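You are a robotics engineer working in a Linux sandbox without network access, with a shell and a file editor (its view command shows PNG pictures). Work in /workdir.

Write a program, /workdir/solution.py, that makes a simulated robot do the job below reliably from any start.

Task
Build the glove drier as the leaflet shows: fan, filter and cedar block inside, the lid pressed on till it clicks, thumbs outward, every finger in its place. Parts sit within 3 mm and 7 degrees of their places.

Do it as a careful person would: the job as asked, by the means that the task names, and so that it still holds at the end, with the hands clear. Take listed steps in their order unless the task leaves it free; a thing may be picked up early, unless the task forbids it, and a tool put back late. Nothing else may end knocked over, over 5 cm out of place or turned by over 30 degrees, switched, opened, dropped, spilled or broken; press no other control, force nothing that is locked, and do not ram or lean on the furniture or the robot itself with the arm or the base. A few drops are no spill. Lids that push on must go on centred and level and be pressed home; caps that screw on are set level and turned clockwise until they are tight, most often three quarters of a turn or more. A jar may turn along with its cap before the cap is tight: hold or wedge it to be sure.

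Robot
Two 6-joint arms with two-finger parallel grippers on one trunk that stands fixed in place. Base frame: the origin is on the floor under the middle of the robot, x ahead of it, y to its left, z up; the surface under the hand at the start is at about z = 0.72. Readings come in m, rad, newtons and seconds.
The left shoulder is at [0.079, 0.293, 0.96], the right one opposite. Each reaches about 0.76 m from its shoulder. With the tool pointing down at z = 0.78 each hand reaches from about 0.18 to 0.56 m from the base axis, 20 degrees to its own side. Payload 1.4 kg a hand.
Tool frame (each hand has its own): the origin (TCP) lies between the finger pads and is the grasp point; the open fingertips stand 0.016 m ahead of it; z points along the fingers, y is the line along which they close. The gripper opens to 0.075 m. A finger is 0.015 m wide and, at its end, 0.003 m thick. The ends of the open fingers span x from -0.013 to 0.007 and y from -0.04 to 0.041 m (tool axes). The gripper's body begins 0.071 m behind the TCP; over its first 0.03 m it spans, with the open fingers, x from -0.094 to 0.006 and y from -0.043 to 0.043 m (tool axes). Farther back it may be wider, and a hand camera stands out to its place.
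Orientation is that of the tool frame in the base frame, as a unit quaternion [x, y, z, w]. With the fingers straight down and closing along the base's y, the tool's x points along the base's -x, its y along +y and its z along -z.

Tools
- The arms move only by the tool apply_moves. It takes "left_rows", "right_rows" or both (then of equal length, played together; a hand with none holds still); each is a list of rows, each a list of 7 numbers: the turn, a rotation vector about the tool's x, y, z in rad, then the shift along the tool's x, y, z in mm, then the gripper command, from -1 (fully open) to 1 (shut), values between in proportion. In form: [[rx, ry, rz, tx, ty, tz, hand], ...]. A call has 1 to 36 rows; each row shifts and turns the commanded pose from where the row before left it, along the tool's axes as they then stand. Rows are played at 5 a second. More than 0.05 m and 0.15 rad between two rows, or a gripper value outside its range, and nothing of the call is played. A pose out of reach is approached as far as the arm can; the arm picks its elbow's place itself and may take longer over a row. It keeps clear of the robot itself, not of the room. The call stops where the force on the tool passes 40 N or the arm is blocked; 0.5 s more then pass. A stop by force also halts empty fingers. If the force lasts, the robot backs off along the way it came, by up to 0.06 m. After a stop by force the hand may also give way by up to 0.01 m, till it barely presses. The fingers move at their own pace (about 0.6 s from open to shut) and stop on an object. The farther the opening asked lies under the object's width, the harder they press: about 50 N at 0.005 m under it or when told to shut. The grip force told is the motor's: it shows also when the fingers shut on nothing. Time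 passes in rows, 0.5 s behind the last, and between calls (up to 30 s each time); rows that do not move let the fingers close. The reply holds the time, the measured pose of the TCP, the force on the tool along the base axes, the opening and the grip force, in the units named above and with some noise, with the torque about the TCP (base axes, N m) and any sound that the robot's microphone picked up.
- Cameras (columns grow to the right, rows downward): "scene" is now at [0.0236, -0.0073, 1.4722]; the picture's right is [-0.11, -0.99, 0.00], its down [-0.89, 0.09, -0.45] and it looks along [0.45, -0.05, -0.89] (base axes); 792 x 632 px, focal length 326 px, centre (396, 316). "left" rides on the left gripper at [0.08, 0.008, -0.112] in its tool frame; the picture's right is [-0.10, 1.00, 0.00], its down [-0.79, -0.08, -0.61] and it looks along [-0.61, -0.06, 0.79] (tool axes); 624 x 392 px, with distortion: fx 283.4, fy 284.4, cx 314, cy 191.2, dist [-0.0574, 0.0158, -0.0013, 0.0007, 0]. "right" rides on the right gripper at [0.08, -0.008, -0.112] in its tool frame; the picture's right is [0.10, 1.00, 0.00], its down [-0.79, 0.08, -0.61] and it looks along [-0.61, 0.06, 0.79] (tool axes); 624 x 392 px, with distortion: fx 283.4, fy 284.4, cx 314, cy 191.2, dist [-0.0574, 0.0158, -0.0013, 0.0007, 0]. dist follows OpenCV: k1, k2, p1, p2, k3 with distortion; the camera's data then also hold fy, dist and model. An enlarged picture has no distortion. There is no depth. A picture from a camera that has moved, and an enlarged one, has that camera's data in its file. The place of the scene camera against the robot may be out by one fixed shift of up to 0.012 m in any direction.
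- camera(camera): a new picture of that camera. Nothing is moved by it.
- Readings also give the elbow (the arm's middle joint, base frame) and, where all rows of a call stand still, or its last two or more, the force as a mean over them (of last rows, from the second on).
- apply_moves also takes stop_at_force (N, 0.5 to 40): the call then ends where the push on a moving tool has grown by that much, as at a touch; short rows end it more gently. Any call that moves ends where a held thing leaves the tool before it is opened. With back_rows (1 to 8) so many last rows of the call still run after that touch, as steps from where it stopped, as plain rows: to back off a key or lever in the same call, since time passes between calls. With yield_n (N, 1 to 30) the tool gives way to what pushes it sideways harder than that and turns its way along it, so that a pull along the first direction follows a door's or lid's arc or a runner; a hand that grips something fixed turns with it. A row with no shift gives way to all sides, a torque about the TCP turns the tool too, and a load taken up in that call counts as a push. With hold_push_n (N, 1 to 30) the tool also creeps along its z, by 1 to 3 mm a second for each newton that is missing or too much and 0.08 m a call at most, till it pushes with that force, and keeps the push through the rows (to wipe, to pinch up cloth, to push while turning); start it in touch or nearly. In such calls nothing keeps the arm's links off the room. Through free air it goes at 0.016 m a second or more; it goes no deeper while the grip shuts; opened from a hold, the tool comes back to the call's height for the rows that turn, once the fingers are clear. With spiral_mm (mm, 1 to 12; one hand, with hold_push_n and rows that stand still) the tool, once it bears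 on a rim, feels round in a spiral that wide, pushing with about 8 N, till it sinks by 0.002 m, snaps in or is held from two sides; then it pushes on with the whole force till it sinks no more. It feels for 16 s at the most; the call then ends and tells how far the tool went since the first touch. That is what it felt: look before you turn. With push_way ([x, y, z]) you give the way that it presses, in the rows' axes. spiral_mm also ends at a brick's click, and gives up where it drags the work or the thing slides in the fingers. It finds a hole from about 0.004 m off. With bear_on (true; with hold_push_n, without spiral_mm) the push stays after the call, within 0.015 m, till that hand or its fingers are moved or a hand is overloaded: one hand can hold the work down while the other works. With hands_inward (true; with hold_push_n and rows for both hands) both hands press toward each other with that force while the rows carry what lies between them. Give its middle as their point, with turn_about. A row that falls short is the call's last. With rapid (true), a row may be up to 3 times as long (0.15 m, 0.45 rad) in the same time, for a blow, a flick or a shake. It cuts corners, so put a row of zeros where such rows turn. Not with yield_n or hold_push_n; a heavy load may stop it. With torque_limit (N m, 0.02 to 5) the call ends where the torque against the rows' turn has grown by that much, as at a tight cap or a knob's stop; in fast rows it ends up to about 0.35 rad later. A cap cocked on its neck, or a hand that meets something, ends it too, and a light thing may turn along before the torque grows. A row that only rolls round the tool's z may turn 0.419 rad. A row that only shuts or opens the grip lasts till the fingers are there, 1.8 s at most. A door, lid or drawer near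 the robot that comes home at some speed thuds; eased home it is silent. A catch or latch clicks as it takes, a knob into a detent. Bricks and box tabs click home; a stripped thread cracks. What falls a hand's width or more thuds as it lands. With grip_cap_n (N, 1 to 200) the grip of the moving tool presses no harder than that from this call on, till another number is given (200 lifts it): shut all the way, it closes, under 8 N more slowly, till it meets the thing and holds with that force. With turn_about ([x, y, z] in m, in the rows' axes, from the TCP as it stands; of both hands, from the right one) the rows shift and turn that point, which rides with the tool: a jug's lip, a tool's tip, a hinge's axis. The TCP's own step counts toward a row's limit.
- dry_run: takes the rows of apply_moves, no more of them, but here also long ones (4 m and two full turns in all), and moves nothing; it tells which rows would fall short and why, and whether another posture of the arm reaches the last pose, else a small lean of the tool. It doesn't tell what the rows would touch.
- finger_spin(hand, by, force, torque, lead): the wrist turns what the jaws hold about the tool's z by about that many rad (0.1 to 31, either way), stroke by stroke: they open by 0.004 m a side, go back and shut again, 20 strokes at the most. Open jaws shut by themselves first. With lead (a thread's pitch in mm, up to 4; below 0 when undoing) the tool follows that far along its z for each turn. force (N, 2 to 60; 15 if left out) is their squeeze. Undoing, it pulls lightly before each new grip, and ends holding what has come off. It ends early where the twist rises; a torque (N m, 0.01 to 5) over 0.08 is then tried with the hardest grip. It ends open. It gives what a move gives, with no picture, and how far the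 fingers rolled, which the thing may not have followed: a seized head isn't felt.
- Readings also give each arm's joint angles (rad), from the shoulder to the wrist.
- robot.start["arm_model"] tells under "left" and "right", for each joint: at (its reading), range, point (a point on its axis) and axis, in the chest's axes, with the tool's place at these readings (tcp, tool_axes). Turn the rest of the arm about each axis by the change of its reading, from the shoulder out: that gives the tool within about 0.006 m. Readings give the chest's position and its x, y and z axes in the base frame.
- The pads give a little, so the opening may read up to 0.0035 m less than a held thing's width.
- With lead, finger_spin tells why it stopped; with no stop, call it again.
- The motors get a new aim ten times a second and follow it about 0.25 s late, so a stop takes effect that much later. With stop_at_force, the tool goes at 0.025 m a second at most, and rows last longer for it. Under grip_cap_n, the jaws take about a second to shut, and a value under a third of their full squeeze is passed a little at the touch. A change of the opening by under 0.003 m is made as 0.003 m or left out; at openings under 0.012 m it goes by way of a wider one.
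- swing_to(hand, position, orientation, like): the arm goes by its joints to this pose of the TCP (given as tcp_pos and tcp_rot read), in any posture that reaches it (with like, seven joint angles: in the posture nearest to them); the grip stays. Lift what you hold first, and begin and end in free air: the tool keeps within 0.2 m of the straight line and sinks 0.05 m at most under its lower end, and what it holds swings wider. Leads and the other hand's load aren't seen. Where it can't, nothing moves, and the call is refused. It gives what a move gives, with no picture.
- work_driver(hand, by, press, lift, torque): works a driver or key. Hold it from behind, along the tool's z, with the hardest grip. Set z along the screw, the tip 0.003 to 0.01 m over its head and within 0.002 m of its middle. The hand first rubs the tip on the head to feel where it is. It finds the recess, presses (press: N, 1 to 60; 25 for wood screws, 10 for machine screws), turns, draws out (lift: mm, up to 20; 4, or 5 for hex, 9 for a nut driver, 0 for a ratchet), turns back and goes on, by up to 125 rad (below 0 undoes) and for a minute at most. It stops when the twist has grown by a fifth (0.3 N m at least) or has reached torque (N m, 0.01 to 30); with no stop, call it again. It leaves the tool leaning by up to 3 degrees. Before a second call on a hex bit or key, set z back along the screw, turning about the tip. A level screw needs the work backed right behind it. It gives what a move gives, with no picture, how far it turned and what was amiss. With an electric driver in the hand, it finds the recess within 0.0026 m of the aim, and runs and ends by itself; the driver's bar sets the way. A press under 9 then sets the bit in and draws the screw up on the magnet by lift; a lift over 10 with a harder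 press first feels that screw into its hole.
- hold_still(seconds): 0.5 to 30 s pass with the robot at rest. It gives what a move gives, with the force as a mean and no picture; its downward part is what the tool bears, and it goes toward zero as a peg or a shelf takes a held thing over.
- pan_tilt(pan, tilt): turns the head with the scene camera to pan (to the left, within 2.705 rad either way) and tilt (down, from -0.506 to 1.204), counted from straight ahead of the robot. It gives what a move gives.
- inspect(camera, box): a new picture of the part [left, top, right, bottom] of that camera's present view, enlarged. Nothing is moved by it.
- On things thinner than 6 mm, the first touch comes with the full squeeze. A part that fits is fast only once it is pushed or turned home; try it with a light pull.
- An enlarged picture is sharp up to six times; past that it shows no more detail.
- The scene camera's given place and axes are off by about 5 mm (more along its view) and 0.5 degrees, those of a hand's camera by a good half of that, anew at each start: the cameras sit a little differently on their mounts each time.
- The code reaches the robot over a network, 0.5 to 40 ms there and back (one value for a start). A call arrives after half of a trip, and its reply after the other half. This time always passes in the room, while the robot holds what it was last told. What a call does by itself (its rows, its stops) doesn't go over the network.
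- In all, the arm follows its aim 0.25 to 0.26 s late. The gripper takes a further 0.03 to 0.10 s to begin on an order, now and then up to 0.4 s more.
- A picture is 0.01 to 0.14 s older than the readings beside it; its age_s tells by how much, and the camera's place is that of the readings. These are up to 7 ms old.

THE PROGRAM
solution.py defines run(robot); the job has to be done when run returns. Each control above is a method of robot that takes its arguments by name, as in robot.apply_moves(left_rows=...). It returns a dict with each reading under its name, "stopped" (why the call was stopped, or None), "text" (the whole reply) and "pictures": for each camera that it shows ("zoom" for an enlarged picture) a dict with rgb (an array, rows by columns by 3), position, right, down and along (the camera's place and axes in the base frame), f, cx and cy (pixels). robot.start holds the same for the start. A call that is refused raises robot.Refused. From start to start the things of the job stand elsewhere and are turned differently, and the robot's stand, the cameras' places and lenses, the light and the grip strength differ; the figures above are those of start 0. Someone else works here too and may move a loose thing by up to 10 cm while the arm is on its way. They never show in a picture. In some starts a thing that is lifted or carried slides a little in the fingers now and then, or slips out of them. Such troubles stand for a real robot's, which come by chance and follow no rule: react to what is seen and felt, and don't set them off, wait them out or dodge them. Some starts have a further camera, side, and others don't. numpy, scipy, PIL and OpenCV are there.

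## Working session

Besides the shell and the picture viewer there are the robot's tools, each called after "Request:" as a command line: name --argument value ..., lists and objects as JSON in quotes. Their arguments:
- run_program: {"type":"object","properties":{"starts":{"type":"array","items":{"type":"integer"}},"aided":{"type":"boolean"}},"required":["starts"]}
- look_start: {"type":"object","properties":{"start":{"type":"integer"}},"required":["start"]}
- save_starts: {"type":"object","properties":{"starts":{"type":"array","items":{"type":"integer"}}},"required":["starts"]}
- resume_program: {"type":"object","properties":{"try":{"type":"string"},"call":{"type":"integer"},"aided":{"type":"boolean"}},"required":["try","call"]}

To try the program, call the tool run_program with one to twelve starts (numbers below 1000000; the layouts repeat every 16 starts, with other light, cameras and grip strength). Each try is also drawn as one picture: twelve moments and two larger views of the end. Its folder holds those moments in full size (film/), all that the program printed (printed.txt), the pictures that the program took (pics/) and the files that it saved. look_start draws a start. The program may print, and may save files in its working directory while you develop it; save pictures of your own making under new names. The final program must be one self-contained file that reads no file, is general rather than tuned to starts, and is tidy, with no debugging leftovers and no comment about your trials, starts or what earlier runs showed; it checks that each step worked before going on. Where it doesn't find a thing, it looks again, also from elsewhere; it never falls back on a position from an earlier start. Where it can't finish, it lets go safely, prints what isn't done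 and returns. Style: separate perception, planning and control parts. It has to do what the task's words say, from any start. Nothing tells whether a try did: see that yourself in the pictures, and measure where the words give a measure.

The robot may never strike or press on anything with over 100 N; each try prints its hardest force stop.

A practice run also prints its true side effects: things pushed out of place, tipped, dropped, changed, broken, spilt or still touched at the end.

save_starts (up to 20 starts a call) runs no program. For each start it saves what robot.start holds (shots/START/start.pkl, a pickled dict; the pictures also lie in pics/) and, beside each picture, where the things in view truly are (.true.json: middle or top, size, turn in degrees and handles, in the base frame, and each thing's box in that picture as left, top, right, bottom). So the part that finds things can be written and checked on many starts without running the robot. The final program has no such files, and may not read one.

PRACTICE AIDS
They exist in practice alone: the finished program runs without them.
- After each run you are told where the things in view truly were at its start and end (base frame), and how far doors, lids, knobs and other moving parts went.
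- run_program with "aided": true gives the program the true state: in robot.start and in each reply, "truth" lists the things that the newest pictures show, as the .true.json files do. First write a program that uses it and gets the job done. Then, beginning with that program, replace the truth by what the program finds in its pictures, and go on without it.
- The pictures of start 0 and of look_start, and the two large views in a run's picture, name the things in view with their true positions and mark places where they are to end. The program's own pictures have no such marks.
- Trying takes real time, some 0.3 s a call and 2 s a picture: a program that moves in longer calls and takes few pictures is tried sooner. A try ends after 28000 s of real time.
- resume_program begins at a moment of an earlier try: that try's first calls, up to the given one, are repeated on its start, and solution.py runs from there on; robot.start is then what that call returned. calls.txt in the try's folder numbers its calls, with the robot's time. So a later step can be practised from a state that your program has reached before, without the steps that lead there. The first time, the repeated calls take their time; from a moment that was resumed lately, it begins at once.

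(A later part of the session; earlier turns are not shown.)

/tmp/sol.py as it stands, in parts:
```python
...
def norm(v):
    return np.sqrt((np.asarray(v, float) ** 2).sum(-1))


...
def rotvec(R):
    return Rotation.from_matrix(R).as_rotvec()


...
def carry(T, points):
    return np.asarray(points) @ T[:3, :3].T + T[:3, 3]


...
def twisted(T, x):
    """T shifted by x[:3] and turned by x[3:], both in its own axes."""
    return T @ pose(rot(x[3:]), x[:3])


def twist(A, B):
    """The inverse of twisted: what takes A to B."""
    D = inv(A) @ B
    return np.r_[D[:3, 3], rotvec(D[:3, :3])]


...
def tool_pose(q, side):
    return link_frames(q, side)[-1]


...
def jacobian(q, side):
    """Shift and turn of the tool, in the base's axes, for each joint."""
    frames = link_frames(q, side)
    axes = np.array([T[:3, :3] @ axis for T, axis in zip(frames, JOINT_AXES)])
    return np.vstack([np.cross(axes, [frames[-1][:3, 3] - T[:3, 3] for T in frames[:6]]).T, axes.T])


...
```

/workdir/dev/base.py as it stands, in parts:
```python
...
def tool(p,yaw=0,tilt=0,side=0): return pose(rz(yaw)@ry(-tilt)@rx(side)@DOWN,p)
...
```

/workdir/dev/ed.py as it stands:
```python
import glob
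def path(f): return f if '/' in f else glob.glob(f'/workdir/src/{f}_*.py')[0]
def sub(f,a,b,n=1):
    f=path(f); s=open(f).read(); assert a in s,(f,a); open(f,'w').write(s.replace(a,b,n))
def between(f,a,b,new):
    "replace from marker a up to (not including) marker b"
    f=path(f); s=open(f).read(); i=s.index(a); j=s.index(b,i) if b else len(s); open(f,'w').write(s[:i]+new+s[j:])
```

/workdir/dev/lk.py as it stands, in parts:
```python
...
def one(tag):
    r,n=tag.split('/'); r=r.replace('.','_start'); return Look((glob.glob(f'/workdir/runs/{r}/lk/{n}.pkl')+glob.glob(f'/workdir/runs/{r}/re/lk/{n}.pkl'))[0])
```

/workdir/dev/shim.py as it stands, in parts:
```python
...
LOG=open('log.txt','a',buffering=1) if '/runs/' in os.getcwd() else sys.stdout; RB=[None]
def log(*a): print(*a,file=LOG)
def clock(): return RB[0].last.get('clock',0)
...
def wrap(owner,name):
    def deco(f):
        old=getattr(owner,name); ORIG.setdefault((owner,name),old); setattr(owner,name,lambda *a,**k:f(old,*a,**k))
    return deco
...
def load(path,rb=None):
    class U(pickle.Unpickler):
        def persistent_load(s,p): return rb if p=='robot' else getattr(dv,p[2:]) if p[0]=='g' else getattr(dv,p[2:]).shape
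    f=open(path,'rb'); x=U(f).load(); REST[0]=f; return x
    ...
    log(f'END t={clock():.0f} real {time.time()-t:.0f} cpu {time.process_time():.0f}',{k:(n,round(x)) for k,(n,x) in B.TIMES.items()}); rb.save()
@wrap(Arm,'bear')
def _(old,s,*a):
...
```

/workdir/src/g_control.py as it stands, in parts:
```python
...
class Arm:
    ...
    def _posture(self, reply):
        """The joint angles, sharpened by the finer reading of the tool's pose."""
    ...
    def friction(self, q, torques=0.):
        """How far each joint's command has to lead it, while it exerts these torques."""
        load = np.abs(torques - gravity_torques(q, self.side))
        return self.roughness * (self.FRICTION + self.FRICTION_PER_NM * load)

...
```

```bash
cd /workdir; cat src/c_*.py | sed -n '1,148p' | grep -v '^$' | head -130; python3 - <<'E'
import sys; sys.path.insert(0,'dev')
from ed import *
sub('dev/shim.py',"@wrap(Arm,'bear')","""JL=[None]
def jlog(*a):
    if LOG is not sys.stdout:
        JL[0]=JL[0] or open('joints.txt','a',buffering=1); print(*a,file=JL[0])
def ri(v,k=1000): return ' '.join(f'{x*k:4.0f}' for x in v)
@wrap(Arm,'nudge')
def _(old,s,step):
    q=s.q; old(s,step); jlog(f'{clock():.0f} step',ri(step),'|lead',ri(s.aim-q-s.bias),'|went',ri(s.q-q))
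@wrap(Arm,'settle')
def _(old,s,tool,point,*a,**k):
    m=lambda:ri(carry(s.tool.T,point)-carry(tool,point))+f' {norm(twist(tool,s.tool.T)[3:])/DEG:.1f}'
    m0=m(); n=len(RB[0].log); r=old(s,tool,point,*a,**k); jlog(f'{clock():.0f} SETTLE {s.name[0]} {int(r)} n {len(RB[0].log)-n} q2 {s.q[2]:.2f} from',m0,'to',m(),'fr',ri(s.friction(s.q)),'bias',ri(s.bias)); return r
@wrap(Arm,'bear')""")
E
cat > /tmp/t.py <<'E'
import sys; sys.path.insert(0,'/workdir/dev')
from lk import *
L=pickle.load(open('/workdir/runs/031_start62/log.pkl','rb'))
def ri(v,k=1000): return ' '.join(f'{x*k:4.0f}' for x in v)
for tag,a,b in (('031.62/045',334,342),('031.62/119',929,937)):
    arm=one(tag).arm; T=tool_pose(arm.aim,arm.side); q=arm.q; print('q',q.round(2),'fr',ri(arm.friction(q)),'bias',ri(arm.bias))
    for n in range(a,b+1):
        for r in L[n][1][arm.name+'_rows']: T=twisted(T,np.r_[np.array(r[3:6])*MM,r[:3]])
        aim=arm.aim
        for _ in range(8):
            S=tool_pose(aim,arm.side); aim=aim+np.linalg.solve(jacobian(aim,arm.side),np.r_[T[:3,3]-S[:3,3],rotvec(T[:3,:3]@S[:3,:3].T)])
        q2=arm._posture(L[n][2]); print(n,'lead',ri(aim-q-arm.bias),'| went',ri(q2-q),'| left',ri(aim-q2-arm.bias)); q=q2
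E
python3 /tmp/t.py
```

```text
# ======================================================================================
# The arms' kinematics
# ======================================================================================
SIDES = {"left": 1, "right": -1}
JOINT_RANGE = np.array([[-2.58, 2.58], [-1.53, 2.05], [.035, 3.05], [-1.535, 1.535], [.035, 3.1], [-2.059, 2.059]])
UPPER_ARM, FOREARM, WRIST, HAND = .264, (.245, .06), .074, np.array([.044, 0, .1663])
DOWNWARD = np.diag([-1., 1, -1])
JOINT_AXES = np.array([Z, Y, Y, Y, -X, Z])
LINKS = [shift(.06, 0, .96), pose(None, (.02, 0, 0)), pose(rot(-Y * np.pi / 2), (0, 0, UPPER_ARM)),
         pose(rot(-Y * np.pi / 2), (FOREARM[0], 0, FOREARM[1])), pose(rot(X * np.pi / 2), (0, 0, -WRIST)),
         pose(DOWNWARD)]
LINK_MASSES = [(1, (0, 0, .13), 1.2), (2, (.12, 0, .05), .9), (3, (0, 0, -.04), .45), (4, (0, 0, -.02), .4),
               (5, (.005, 0, .07), .6)]
def turns(axis, angles):
    """Poses that turn about one axis by each of the angles."""
    K = np.zeros((4, 4))
    K[:3, :3] = np.cross(np.eye(3), axis)
    angles = np.asarray(angles)[..., None, None]
    return np.eye(4) + np.sin(angles) * K + (1 - np.cos(angles)) * (K @ K)
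def link_frames(q, side):
    """The frames of the six links and of the tool, for joint angles of shape (..., 6)."""
    T, frames = shift(0, .3 * side, 0), []
    for joint, (link, axis) in enumerate(zip(LINKS, JOINT_AXES)):
        T = T @ link @ turns(axis, q[..., joint])
        frames.append(T)
    return frames + [T @ pose(None, HAND)]
def tool_pose(q, side):
    return link_frames(q, side)[-1]
def joint_angles(T, side):
    """The joint angles that put the tool at poses of shape (..., 4, 4); NaN where out of reach."""
    wrist = T[..., :3, 3] - T[..., :3, :3] @ HAND - (.06, .3 * side, .96)
    q1 = np.arctan2(wrist[..., 1], wrist[..., 0])
    R = turns(Z, -q1) @ T
    q5 = np.arccos(np.clip(R[..., 1, 2], -1, 1))
    pitch = np.arctan2(-R[..., 0, 2], -R[..., 2, 2])
    out = np.hypot(wrist[..., 0], wrist[..., 1]) - .02 + WRIST * np.sin(pitch)
    up = wrist[..., 2] + WRIST * np.cos(pitch)
    a, b, d = UPPER_ARM, np.hypot(*FOREARM), np.hypot(out, up)
    with np.errstate(invalid="ignore"):
        q2 = np.arctan2(out, up) - np.arccos((a * a + d * d - b * b) / (2 * a * d))
        q3 = np.pi - np.arccos((a * a + b * b - d * d) / (2 * a * b)) + np.arctan2(FOREARM[1], FOREARM[0])
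    roll = DOWNWARD @ (turns(X, q5 - np.pi / 2) @ turns(Y, -pitch) @ R)[..., :3, :3]
    return np.stack([q1, q2, q3, pitch - q2 - q3 + np.pi, q5, np.arctan2(roll[..., 1, 0], roll[..., 0, 0])], -1)
def joint_room(q):
    """How far, in rad, a posture is from the joints' ends, a stretched elbow and a locked wrist."""
    low, high = JOINT_RANGE[:, 0] + [0, 0, .36, 0, .2, 0], JOINT_RANGE[:, 1] - [0, 0, .1, 0, .2, 0]
    return np.nan_to_num(np.minimum(q - low, high - q).min(-1), nan=-1)
def jacobian(q, side):
    """Shift and turn of the tool, in the base's axes, for each joint."""
    frames = link_frames(q, side)
    axes = np.array([T[:3, :3] @ axis for T, axis in zip(frames, JOINT_AXES)])
    return np.vstack([np.cross(axes, [frames[-1][:3, 3] - T[:3, 3] for T in frames[:6]]).T, axes.T])
def gravity_torques(q, side):
    """Rough torques of the arm's weight about its joints."""
    frames, torques = link_frames(q, side), np.zeros(q.shape)
    for link, centre, mass in LINK_MASSES:
        weight_at = (frames[link] @ np.r_[centre, 1])[..., :3]
        for joint, T in enumerate(frames[:link + 1]):
            moment = np.cross(weight_at - T[..., :3, 3], -9.81 * mass * Z)
            torques[..., joint] += (moment * (T[..., :3, :3] @ JOINT_AXES[joint])).sum(-1)
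    return torques
class Calibration:
    """Where an arm's tool truly is for given joint readings: a Kalman filter fed by the hand's camera.
    The state is in six groups of six: the arm's mount, each joint's offset, sag and backlash, the
    tool's mount, and what is left over near the present posture.
    """
    MOUNT, OFFSET, SAG, BACKLASH, TOOL, REST = (slice(6 * k, 6 * k + 6) for k in range(6))
    SPREAD = np.r_[[12 * MM] * 3, [.012] * 3, [.035] * 6, 0, .002, .002, .012, .012, .012, [.0008] * 6,
                   [1.5 * MM] * 3, [.006] * 3, [.7 * MM] * 3, [.003] * 3]
    PIVOT = shift(.4, 0, .75)
    def __init__(self, side, q):
        self.side, self.q, self.slack = side, q, np.zeros(6)
        self.x, self.P = np.zeros(36), np.diag(self.SPREAD ** 2)
        self.x[self.BACKLASH] = -.0012
    def _mount(self):
        return twisted(self.PIVOT, self.x[self.MOUNT]) @ inv(self.PIVOT)
    def _tool(self):
        return twisted(np.eye(4), self.x[self.TOOL] + self.x[self.REST])
    def _bend(self, q):
        return self.x[self.OFFSET] + self.x[self.SAG] * gravity_torques(q, self.side) + self.x[self.BACKLASH] * self.slack
    def frames(self, q):
        """The true frames of the links and the tool, for readings of shape (..., 6)."""
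        mount = self._mount()
        frames = [mount @ T for T in link_frames(q + self._bend(q), self.side)]
        return frames[:6] + [frames[6] @ self._tool()]
    def pose(self, q):
        return self.frames(q)[-1]
    def readings(self, T):
        """The joint readings at which the tool truly stands at the poses T; NaN where out of reach."""
        true = joint_angles(inv(self._mount()) @ T @ inv(self._tool()), self.side)
        return true - self._bend(true - self.x[self.OFFSET])
    def advance(self, q):
        """The joints have moved on to q."""
        step, self.q = q - self.q, q
        self.slack = np.clip(self.slack + step / .002, -1, 1)
        kept = np.ones(36)
        kept[self.REST] = np.exp(-norm(step) / .5)
        self.x *= kept
        self.P = self.P * np.outer(kept, kept) + np.diag((1 - kept ** 2 + 2e-5 * norm(step)) * self.SPREAD ** 2)
    def _slope(self):
        T = self.pose(self.q)
        to_tool = np.kron(np.eye(2), T[:3, :3].T)
        mount = np.eye(6)
        mount[:3, 3:] = np.cross(np.eye(3), T[:3, 3] - self.PIVOT[:3, 3]).T
        J = to_tool @ jacobian(self.q + self._bend(self.q), self.side)
        return np.hstack([to_tool @ mount, J, J * gravity_torques(self.q, self.side), J * self.slack, np.eye(6), np.eye(6)])
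    def covariance(self):
        """Of the tool's pose, in its own axes."""
        H = self._slope()
        return H @ self.P @ H.T
    def learn(self, T, covariance):
        """Take in the tool's pose as fitted to pictures, starting from this filter's own belief."""
        H, before = self._slope(), self.covariance()
        gain = self.P @ H.T @ np.linalg.inv(before)
        for _ in range(2):
            self.x += gain @ twist(self.pose(self.q), T)
        self.P -= gain @ (before - covariance) @ gain.T
        self.P[self.REST, self.REST] += np.diag(self.SPREAD[self.REST] ** 2) * .1
q [ 0.    0.8   1.48  0.58  1.51 -0.09] fr    7   24   13   12   11   12 bias    1   -4   -1   -4    3    1
334 lead  -13   80   24  -92  -11  -19 | went   -0   66    1  -74   -8   -2 | left  -13   14   23  -18   -2  -17
335 lead   -0   -1   -0   13   23   -0 | went    4   -1  -13    7    4    2 | left   -4   -1   13    6   19   -2
336 lead   -0   22   -0   23   34   -0 | went    2    5  -14   15   15   -0 | left   -2   17   14    8   18    0
337 lead  -14  -33   47  -39  -19   -0 | went   -4   -0   -3  -11  -14    0 | left  -10  -32   51  -29   -4   -0
338 lead  -14  -34   53  -31   -0   -0 | went   -2   -0    3   -9    1    0 | left  -12  -34   49  -22   -1   -0
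339 lead  -14  -36   51  -24   -0   -0 | went   -1   -1    2   -1   -0   -0 | left  -14  -35   49  -23    0    0
340 lead  -16  -37   51  -25   -0   -0 | went   -0   -0    0    0    0   -0 | left  -16  -37   51  -25   -0    0
341 lead  -18  -39   53  -27   -0   -0 | went   -0   -0    8   -5    0    0 | left  -17  -39   45  -22   -0   -0
342 lead   -0   -2   -0   37   28   -0 | went    6    2  -28   32    7   -0 | left   -6   -4   28    5   22    0
q [ 0.19  1.    1.24  0.8   1.82 -1.85] fr    6   26   13   11   13    9 bias   -2   -9    2   -1    1   -2
929 lead  -26   64   33  -94  -20  -24 | went  -15   55    2  -71  -21  -14 | left  -10    9   30  -23    2  -10
930 lead  -12   -2    0   -2   39   -0 | went    0   -2  -14   -1   10    4 | left  -12    0   14   -1   29   -4
931 lead  -17   -2    0   29    1   -0 | went   -5    0  -13   21    0    0 | left  -13   -2   13    8    1   -0
932 lead  -15  -35   56  -46    2   -0 | went   -2   -1   16  -13   -0    3 | left  -13  -34   40  -32    2   -3
933 lead   -1   22    0   15   27   -0 | went    4   13   -5   -1    2    0 | left   -5    9    5   15   25   -0
934 lead   -1  -29    0   21   27   -0 | went    2    1   -7   11    0   -0 | left   -2  -30    7   11   26   -0
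935 lead   -1   -2    0   18   28   -0 | went    3    1   -6    5    2    0 | left   -4   -2    6   13   26   -0
936 lead  -14  -47   58  -47    1   -0 | went   -5   -1   31  -24   -2   -0 | left   -9  -46   27  -23    3   -0
937 lead  -14  -48    0   12    1   -0 | went   -3   -1   -1    0   -2   -0 | left  -12  -47    1   12    4    0
```

```bash
cd /workdir && wc -l src/* && ls dev && ls runs | tail -20 && df -h . | tail -1
```

```text
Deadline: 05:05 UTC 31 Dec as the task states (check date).
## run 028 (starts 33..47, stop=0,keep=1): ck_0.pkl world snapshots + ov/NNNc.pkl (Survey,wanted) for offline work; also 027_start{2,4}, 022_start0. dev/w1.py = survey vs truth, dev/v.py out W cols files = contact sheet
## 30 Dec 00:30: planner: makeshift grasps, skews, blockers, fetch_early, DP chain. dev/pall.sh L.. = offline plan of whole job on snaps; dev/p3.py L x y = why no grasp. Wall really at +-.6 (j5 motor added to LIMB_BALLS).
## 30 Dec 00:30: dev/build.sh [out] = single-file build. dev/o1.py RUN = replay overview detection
   266 src/a_geometry.py
   279 src/b_models.py
   148 src/c_kinematics.py
   359 src/d_fitting.py
   162 src/e1_world.py
   272 src/e2_survey.py
    94 src/e3_looks.py
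   389 src/f_planning.py
   245 src/g_control.py
   151 src/h1_workplace.py
   221 src/h2_handling.py
   177 src/h3_job.py
  2763 total
D.json
__pycache__
ba.py
base.py
build.sh
c1.py
calls.py
dv.py
ed.py
jl.py
jw.py
k1.py
k2.py
kin6.pkl
le.py
lk.py
mk.sh
o1.py
p1.py
p2.py
p3.py
pall.sh
pshapes.py
replay.py
s1.py
s2.py
shim.py
slide.py
slips.py
sm.sh
sol_insert.py
t1.py
t2.py
t3.py
t4.py
t5.py
t6.py
t7.py
t8.py
tr.sh
v.py
w1.py
028_start35
028_start37
028_start38
028_start39
028_start40
028_start41
028_start42
028_start43
028_start44
028_start45
028_start47
029_start46
029_start48
029_start51
029_start60
030_start48
031_start54
031_start56
031_start62
031_start64
/dev/vda        252G   11G   71G  13% /
```

```bash
cd /workdir && cat src/g_control.py
```

```text
# ======================================================================================
# Control: an arm with soft joints
# ======================================================================================

class Arm:
    """One arm: its readings, its commanded posture and the frames that ride on its tool.

    Each joint is a spring toward the commanded angle and comes to rest short of it by its friction,
    so the command is kept ahead by that much, and by what it takes to exert a wanted force.
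    """

    STIFFNESS = np.array([78, 78, 82, 11, 11, 11.])
    FRICTION = np.array([6, 5, 9, 10.5, 9, 10]) * 1e-3
    FRICTION_PER_NM = np.array([0, 2.6, 1, 5, 5, 0]) * 1e-3
    SHOULDER = 1

    def __init__(self, robot, name):
        self.robot, self.name, self.side = robot, name, SIDES[name]
        self.q = self._posture(robot.start)
        self.aim, self.bias, self.roughness = self.q, np.zeros(6), np.ones(6)
        self.model = Calibration(self.side, self.q)
        self.tool = Frame()
        self.eye = Frame(inv(tool_pose(self.q, self.side)) @ View.mount(robot.start["pictures"][name]), self.tool)
        self.fingers = [Frame(None, self.tool, shape, "finger") for shape in FINGERS]
        self.body = Frame(None, self.tool, GRIPPER, "gripper")
        self.limbs = [Frame(None, None, shape) for shape in LIMBS.values()] + [Frame(None, self.eye, CAMERA)]
        self.opening, self.held, self.heard, self.failures = OPEN, None, "", []
        self._take(robot.start)

    @property
    def rest(self):
        """A posture beside the trunk that leaves the whole table in the scene camera's view."""
        return np.array([.3 * self.side, -.1, 1.6, 1.45, np.pi / 2, .3 * self.side])

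    def hand(self):
        return self.fingers + [self.body]

    def load(self):
        """Points over what the hand holds, in the tool's axes."""
        return self.held and carry(self.held.local, self.held.shape.skin(7 * MM))

    def grasp(self):
        """How the hand now holds its part."""
        return Grasp(inv(self.held.local), self.width + MM, 0.)

    def _as_told(self, q):
        """Joint angles in this program's sense from the robot's, or the other way round."""
        return q * [-1, 1, 1, 1, -1, -1] + [0, 0, 0, 0, np.pi, 0] if self.side > 0 else q

    def _posture(self, reply):
        """The joint angles, sharpened by the finer reading of the tool's pose."""
        q = self._as_told(np.delete(np.array(reply[self.name + "_joint angles"], float), 2))
        T, R = tool_pose(q, self.side), Rotation.from_quat(reply[self.name + "_tcp_rot"]).as_matrix()
        miss = np.r_[reply[self.name + "_tcp_pos"] - T[:3, 3], rotvec(R @ T[:3, :3].T)]
        weight = np.r_[[6.] * 3, [.6] * 3]
        J = jacobian(q, self.side) * weight[:, None]
        return q + np.linalg.solve(J.T @ J + np.eye(6), J.T @ (miss * weight))

    def _take(self, reply):
        self.reply, self.q, self.width = reply, self._posture(reply), reply[self.name + "_width"]
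        self.heard += str(reply.get("heard") or "")
        self.model.advance(self.q)
        frames = self.model.frames(self.q)
        self.tool.T = frames[-1]
        for limb, link in zip(self.limbs, LIMBS):
            limb.T = frames[link]
        for side, finger in zip((1, -1), self.fingers):
            finger.local = shift(0, side * self.width / 2, 0)

    def _row(self, step=np.zeros(6)):
        return [*map(float, step[3:]), *map(float, step[:3] / MM), float(1 - 2 * self.opening / OPEN)]

    def _move(self, rows, **options):
        try:
            self._take(self.robot.apply_moves(**{self.name + "_rows": rows}, **options))
        except self.robot.Refused as refusal:
            self.take_up_command()
            raise Trouble(f"the {self.name} arm refuses to move: {refusal}")

    def allows(self, postures):
        """Whether the robot would let the arm go through these postures without meeting its own body."""
        poses = tool_pose(np.vstack([self.aim, postures]), self.side)
        try:
            text = self.robot.dry_run(**{self.name + "_rows": [self._row(twist(*pair)) for pair in zip(poses, poses[1:])]})["text"]
        except self.robot.Refused:
            return True
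        return "would meet" not in text or (len(postures) == 1 and "another posture" in text)

    def play(self, aims, **options):
        """Command the postures, one a row."""
        rows, poses = [], tool_pose(np.vstack([self.aim, aims]), self.side)
        for A, B in zip(poses, poses[1:]):
            step = twist(A, B)
            parts = int(max(norm(step[:3]) / .048, norm(step[3:]) / .145)) + 1
            between = [blend(A, B, k / parts) for k in range(parts + 1)]
            rows += [self._row(step) for step in map(twist, between, between[1:])]
        for first in range(0, len(rows), 36):
            self._move(rows[first:first + 36], **options)
            why = self.reply["stopped"] or ("out of reach" in self.reply["text"] and "out of reach")
            if why:
                self.take_up_command()
                raise Trouble(f"the {self.name} arm was stopped: {why}")
        self.aim = aims[-1]

    def take_up_command(self):
        """Command the present posture outright, so that the command is known again."""
        T = tool_pose(self.q, self.side)
        self.aim = self.q
        try:
            self._take(self.robot.swing_to(hand=self.name, position=T[:3, 3].tolist(),
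                                           orientation=Rotation.from_matrix(T[:3, :3]).as_quat().tolist(),
                                           like=np.insert(self._as_told(self.q), 2, 0).tolist()))
        except self.robot.Refused as refusal:
            note(f"the {self.name} arm keeps its old command: {refusal}")

    def _reachable(self, aim):
        return np.clip(aim, JOINT_RANGE[:, 0] + [0, 0, .3, 0, .1, 0] + .005, JOINT_RANGE[:, 1] - .005)

    def friction(self, q, torques=0.):
        """How far each joint's command has to lead it, while it exerts these torques."""
        load = np.abs(torques - gravity_torques(q, self.side))
        return self.roughness * (self.FRICTION + self.FRICTION_PER_NM * load)

    @property
    def lead(self):
        return self.aim - self.q - self.bias

    def follow(self, path, free=True):
        """Go along postures, one a row, leading each joint by its friction in the way that it turns."""
        steps = np.diff(np.vstack([self.q, path]), axis=0)
        lead, aims, before = self.lead, [], self.q
        for q, step, coming, friction in zip(path, steps, np.vstack([steps[1:], np.zeros(6)]), self.friction(path)):
            lead = np.clip(lead + 14 * step, -friction, friction)
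            aims.append(self._reachable(q + self.bias + lead + coming * [0, 0, 0, .4, .4, .4]))
        for q in path[:-2]:
            self.model.advance(q)
        self.play(np.array(aims + aims[-1:]))
        way = np.sign(steps[-3:].sum(0))
        slid = ((self.q - before) * way > .01) & (lead * way > .95 * friction) & free
        surprise = np.where(slid, np.clip(self.lead - way * friction, -.01, .01), 0)
        self.bias = self.bias + .15 * surprise
        self.roughness = np.clip(self.roughness + .08 * surprise * way / friction, .4, 3)

    def nudge(self, step):
        """Turn joints by a little each. The others are left slack; one that is stuck is urged on harder."""
        way = np.sign(step)
        lead = np.maximum(np.abs(step) + .85 * self.friction(self.q), self.lead * way + .002)
        self.play(self._reachable(self.q + self.bias + way * lead)[None])

    def posture_for(self, tool):
        q = self.model.readings(tool)
        if np.any(joint_room(q) < -.02):
            raise Trouble(f"the {self.name} arm can't reach")
        return q

    def travel(self, q, obstacles):
        """Go to a posture by a way that is clear."""
        self.follow(plan_path(self, q, obstacles, max(self.opening, self.width), self.load()))

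    def glide(self, tool, pace=8 * MM, free=True):
        """Move the tool in a straight line, by `pace` a row."""
        step = twist(self.tool.T, tool)
        count = int(max(norm(step[:3]), norm(step[3:]) * .15) / pace) + 2
        shares = np.sin(np.linspace(0, np.pi / 2, count + 1)[1:]) * .5 + np.linspace(0, 1, count + 1)[1:] * .5
        self.follow(self.posture_for(np.array([twisted(self.tool.T, step * share) for share in shares])), free)

    def _motions(self, point):
        """Shift of a point that rides on the tool, and the tool's turn, for each joint."""
        J = jacobian(self.q, self.side)
        J[:3] += np.cross(J[3:].T, self.tool.T[:3, :3] @ point).T
        return J

    def settle(self, tool, point, within, angle, above=0., height=1.5 * MM, tries=8):
        """Stand so that `lower` by `above` brings a point riding on the tool to where that pose would put it.

        The wrist's joints make the finer steps, so the others are moved only where they have to be.
        """
        for attempt in range(tries + 1):
            J = self._motions(point)
            slant = J[:, self.SHOULDER] / J[2, self.SHOULDER]
            miss = np.r_[carry(tool, point) - carry(self.tool.T, point), rotvec(tool[:3, :3] @ self.tool.T[:3, :3].T)]
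            weigh = np.eye(6)
            weigh[:2, 2] = -slant[:2]
            weigh /= np.r_[within, within, height, angle, angle, angle][:, None]
            miss, J = weigh @ (miss + slant * above), weigh @ J
            if max(norm(miss[:2]), *np.abs(miss[2:])) < 1 or attempt == tries:
                return attempt < tries
            stress = np.array([3, 3, 1, 1, 1, 1.])[:, None]
            for joints in ([3, 4, 5], [1, 3, 4, 5], [0, 3, 4, 5], [0, 1, 3, 4, 5], list(range(6))):
                step = np.zeros(6)
                step[joints] = np.linalg.lstsq(J[:, joints] * stress, miss * stress[:, 0], rcond=1e-3)[0]
                if np.abs(miss - J @ step).max() < .85:
                    break
            self.nudge(step * (np.abs(J * step).max(0) > .45))

    def lower(self, by, rows=3):
        """Sink by the shoulder joint alone, so that the way is exact however unevenly the joint slides."""
        step = np.zeros(6)
        step[self.SHOULDER] = -by / jacobian(self.q, self.side)[2, self.SHOULDER]
        start = self.q + self.bias + np.sign(step) * self.friction(self.q)
        self.play(self._reachable(np.linspace(start, start + step, rows + 1)[1:]))

    def rock(self, axis, point, angle):
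        """Turn to and fro about an axis of the room through a point riding on the tool, keeping up what it presses with."""
        step = np.linalg.solve(self._motions(point), np.r_[0, 0, 0, axis * angle])
        step += np.sign(step) * self.friction(self.q) * [0, 0, 0, 0, 0, 1]
        self.play(self._reachable(self.aim + np.outer([.4, .7, 1, .6, .2, -.2, -.6, -1, -.6, -.2, 0], step)))

    def back_away(self):
        """Draw the empty hand back, unless it is parked."""
        for way in (0, 1) if np.abs(self.q - self.rest).max() > .1 else ():
            tool = backed_off(self.tool.T, way, 40 * MM)
            if joint_room(self.model.readings(tool)) > 0:
                return self.glide(tool)

    def bear(self, force, at, most=.095):
        """In contact, exert as much of a force at a point of the room as a command at most so far off can bring about."""
        torques = jacobian(self.q, self.side).T @ np.r_[force, np.cross(at - self.tool.T[:3, 3], force)]
        bend = torques / self.STIFFNESS
        bend *= min(most / norm(jacobian(self.q, self.side)[:3] @ bend), 1)
        self.play(np.linspace(self.aim, self._reachable(self.q + self.bias + bend), 6)[1:])

    def push(self, way, force, rows, **options):
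        """Creep along a way of the room till the tool pushes with a force, and let off again."""
        self._move([self._row()] * rows, hold_push_n=float(force), push_way=(way @ self.tool.T[:3, :3]).tolist(), **options)
        self.take_up_command()

    def set_grip(self, opening, squeeze=200):
        """Open or shut the fingers and wait for them."""
        self.opening = opening
        self.play(np.array([self.aim] * 2), grip_cap_n=squeeze)
        for _ in range(4):
            before = self.width
            if abs(self.width - opening) < 1.5 * MM:
                break
            self.play(np.array([self.aim]))
            if abs(self.width - before) < .3 * MM:
                break

    def picture(self, points=None):
        """The hand camera's whole view, or an enlarged part of it that holds the points."""
        whole = self.robot.start["pictures"][self.name]
        view = View.of(whole, self.eye)
        box = [0, 0, *view.size] if points is None else view.box_round(points, 14, 5)
        return View.of(self.robot.inspect(camera=self.name, box=[int(v) for v in box])["pictures"]["zoom"], self.eye)
```

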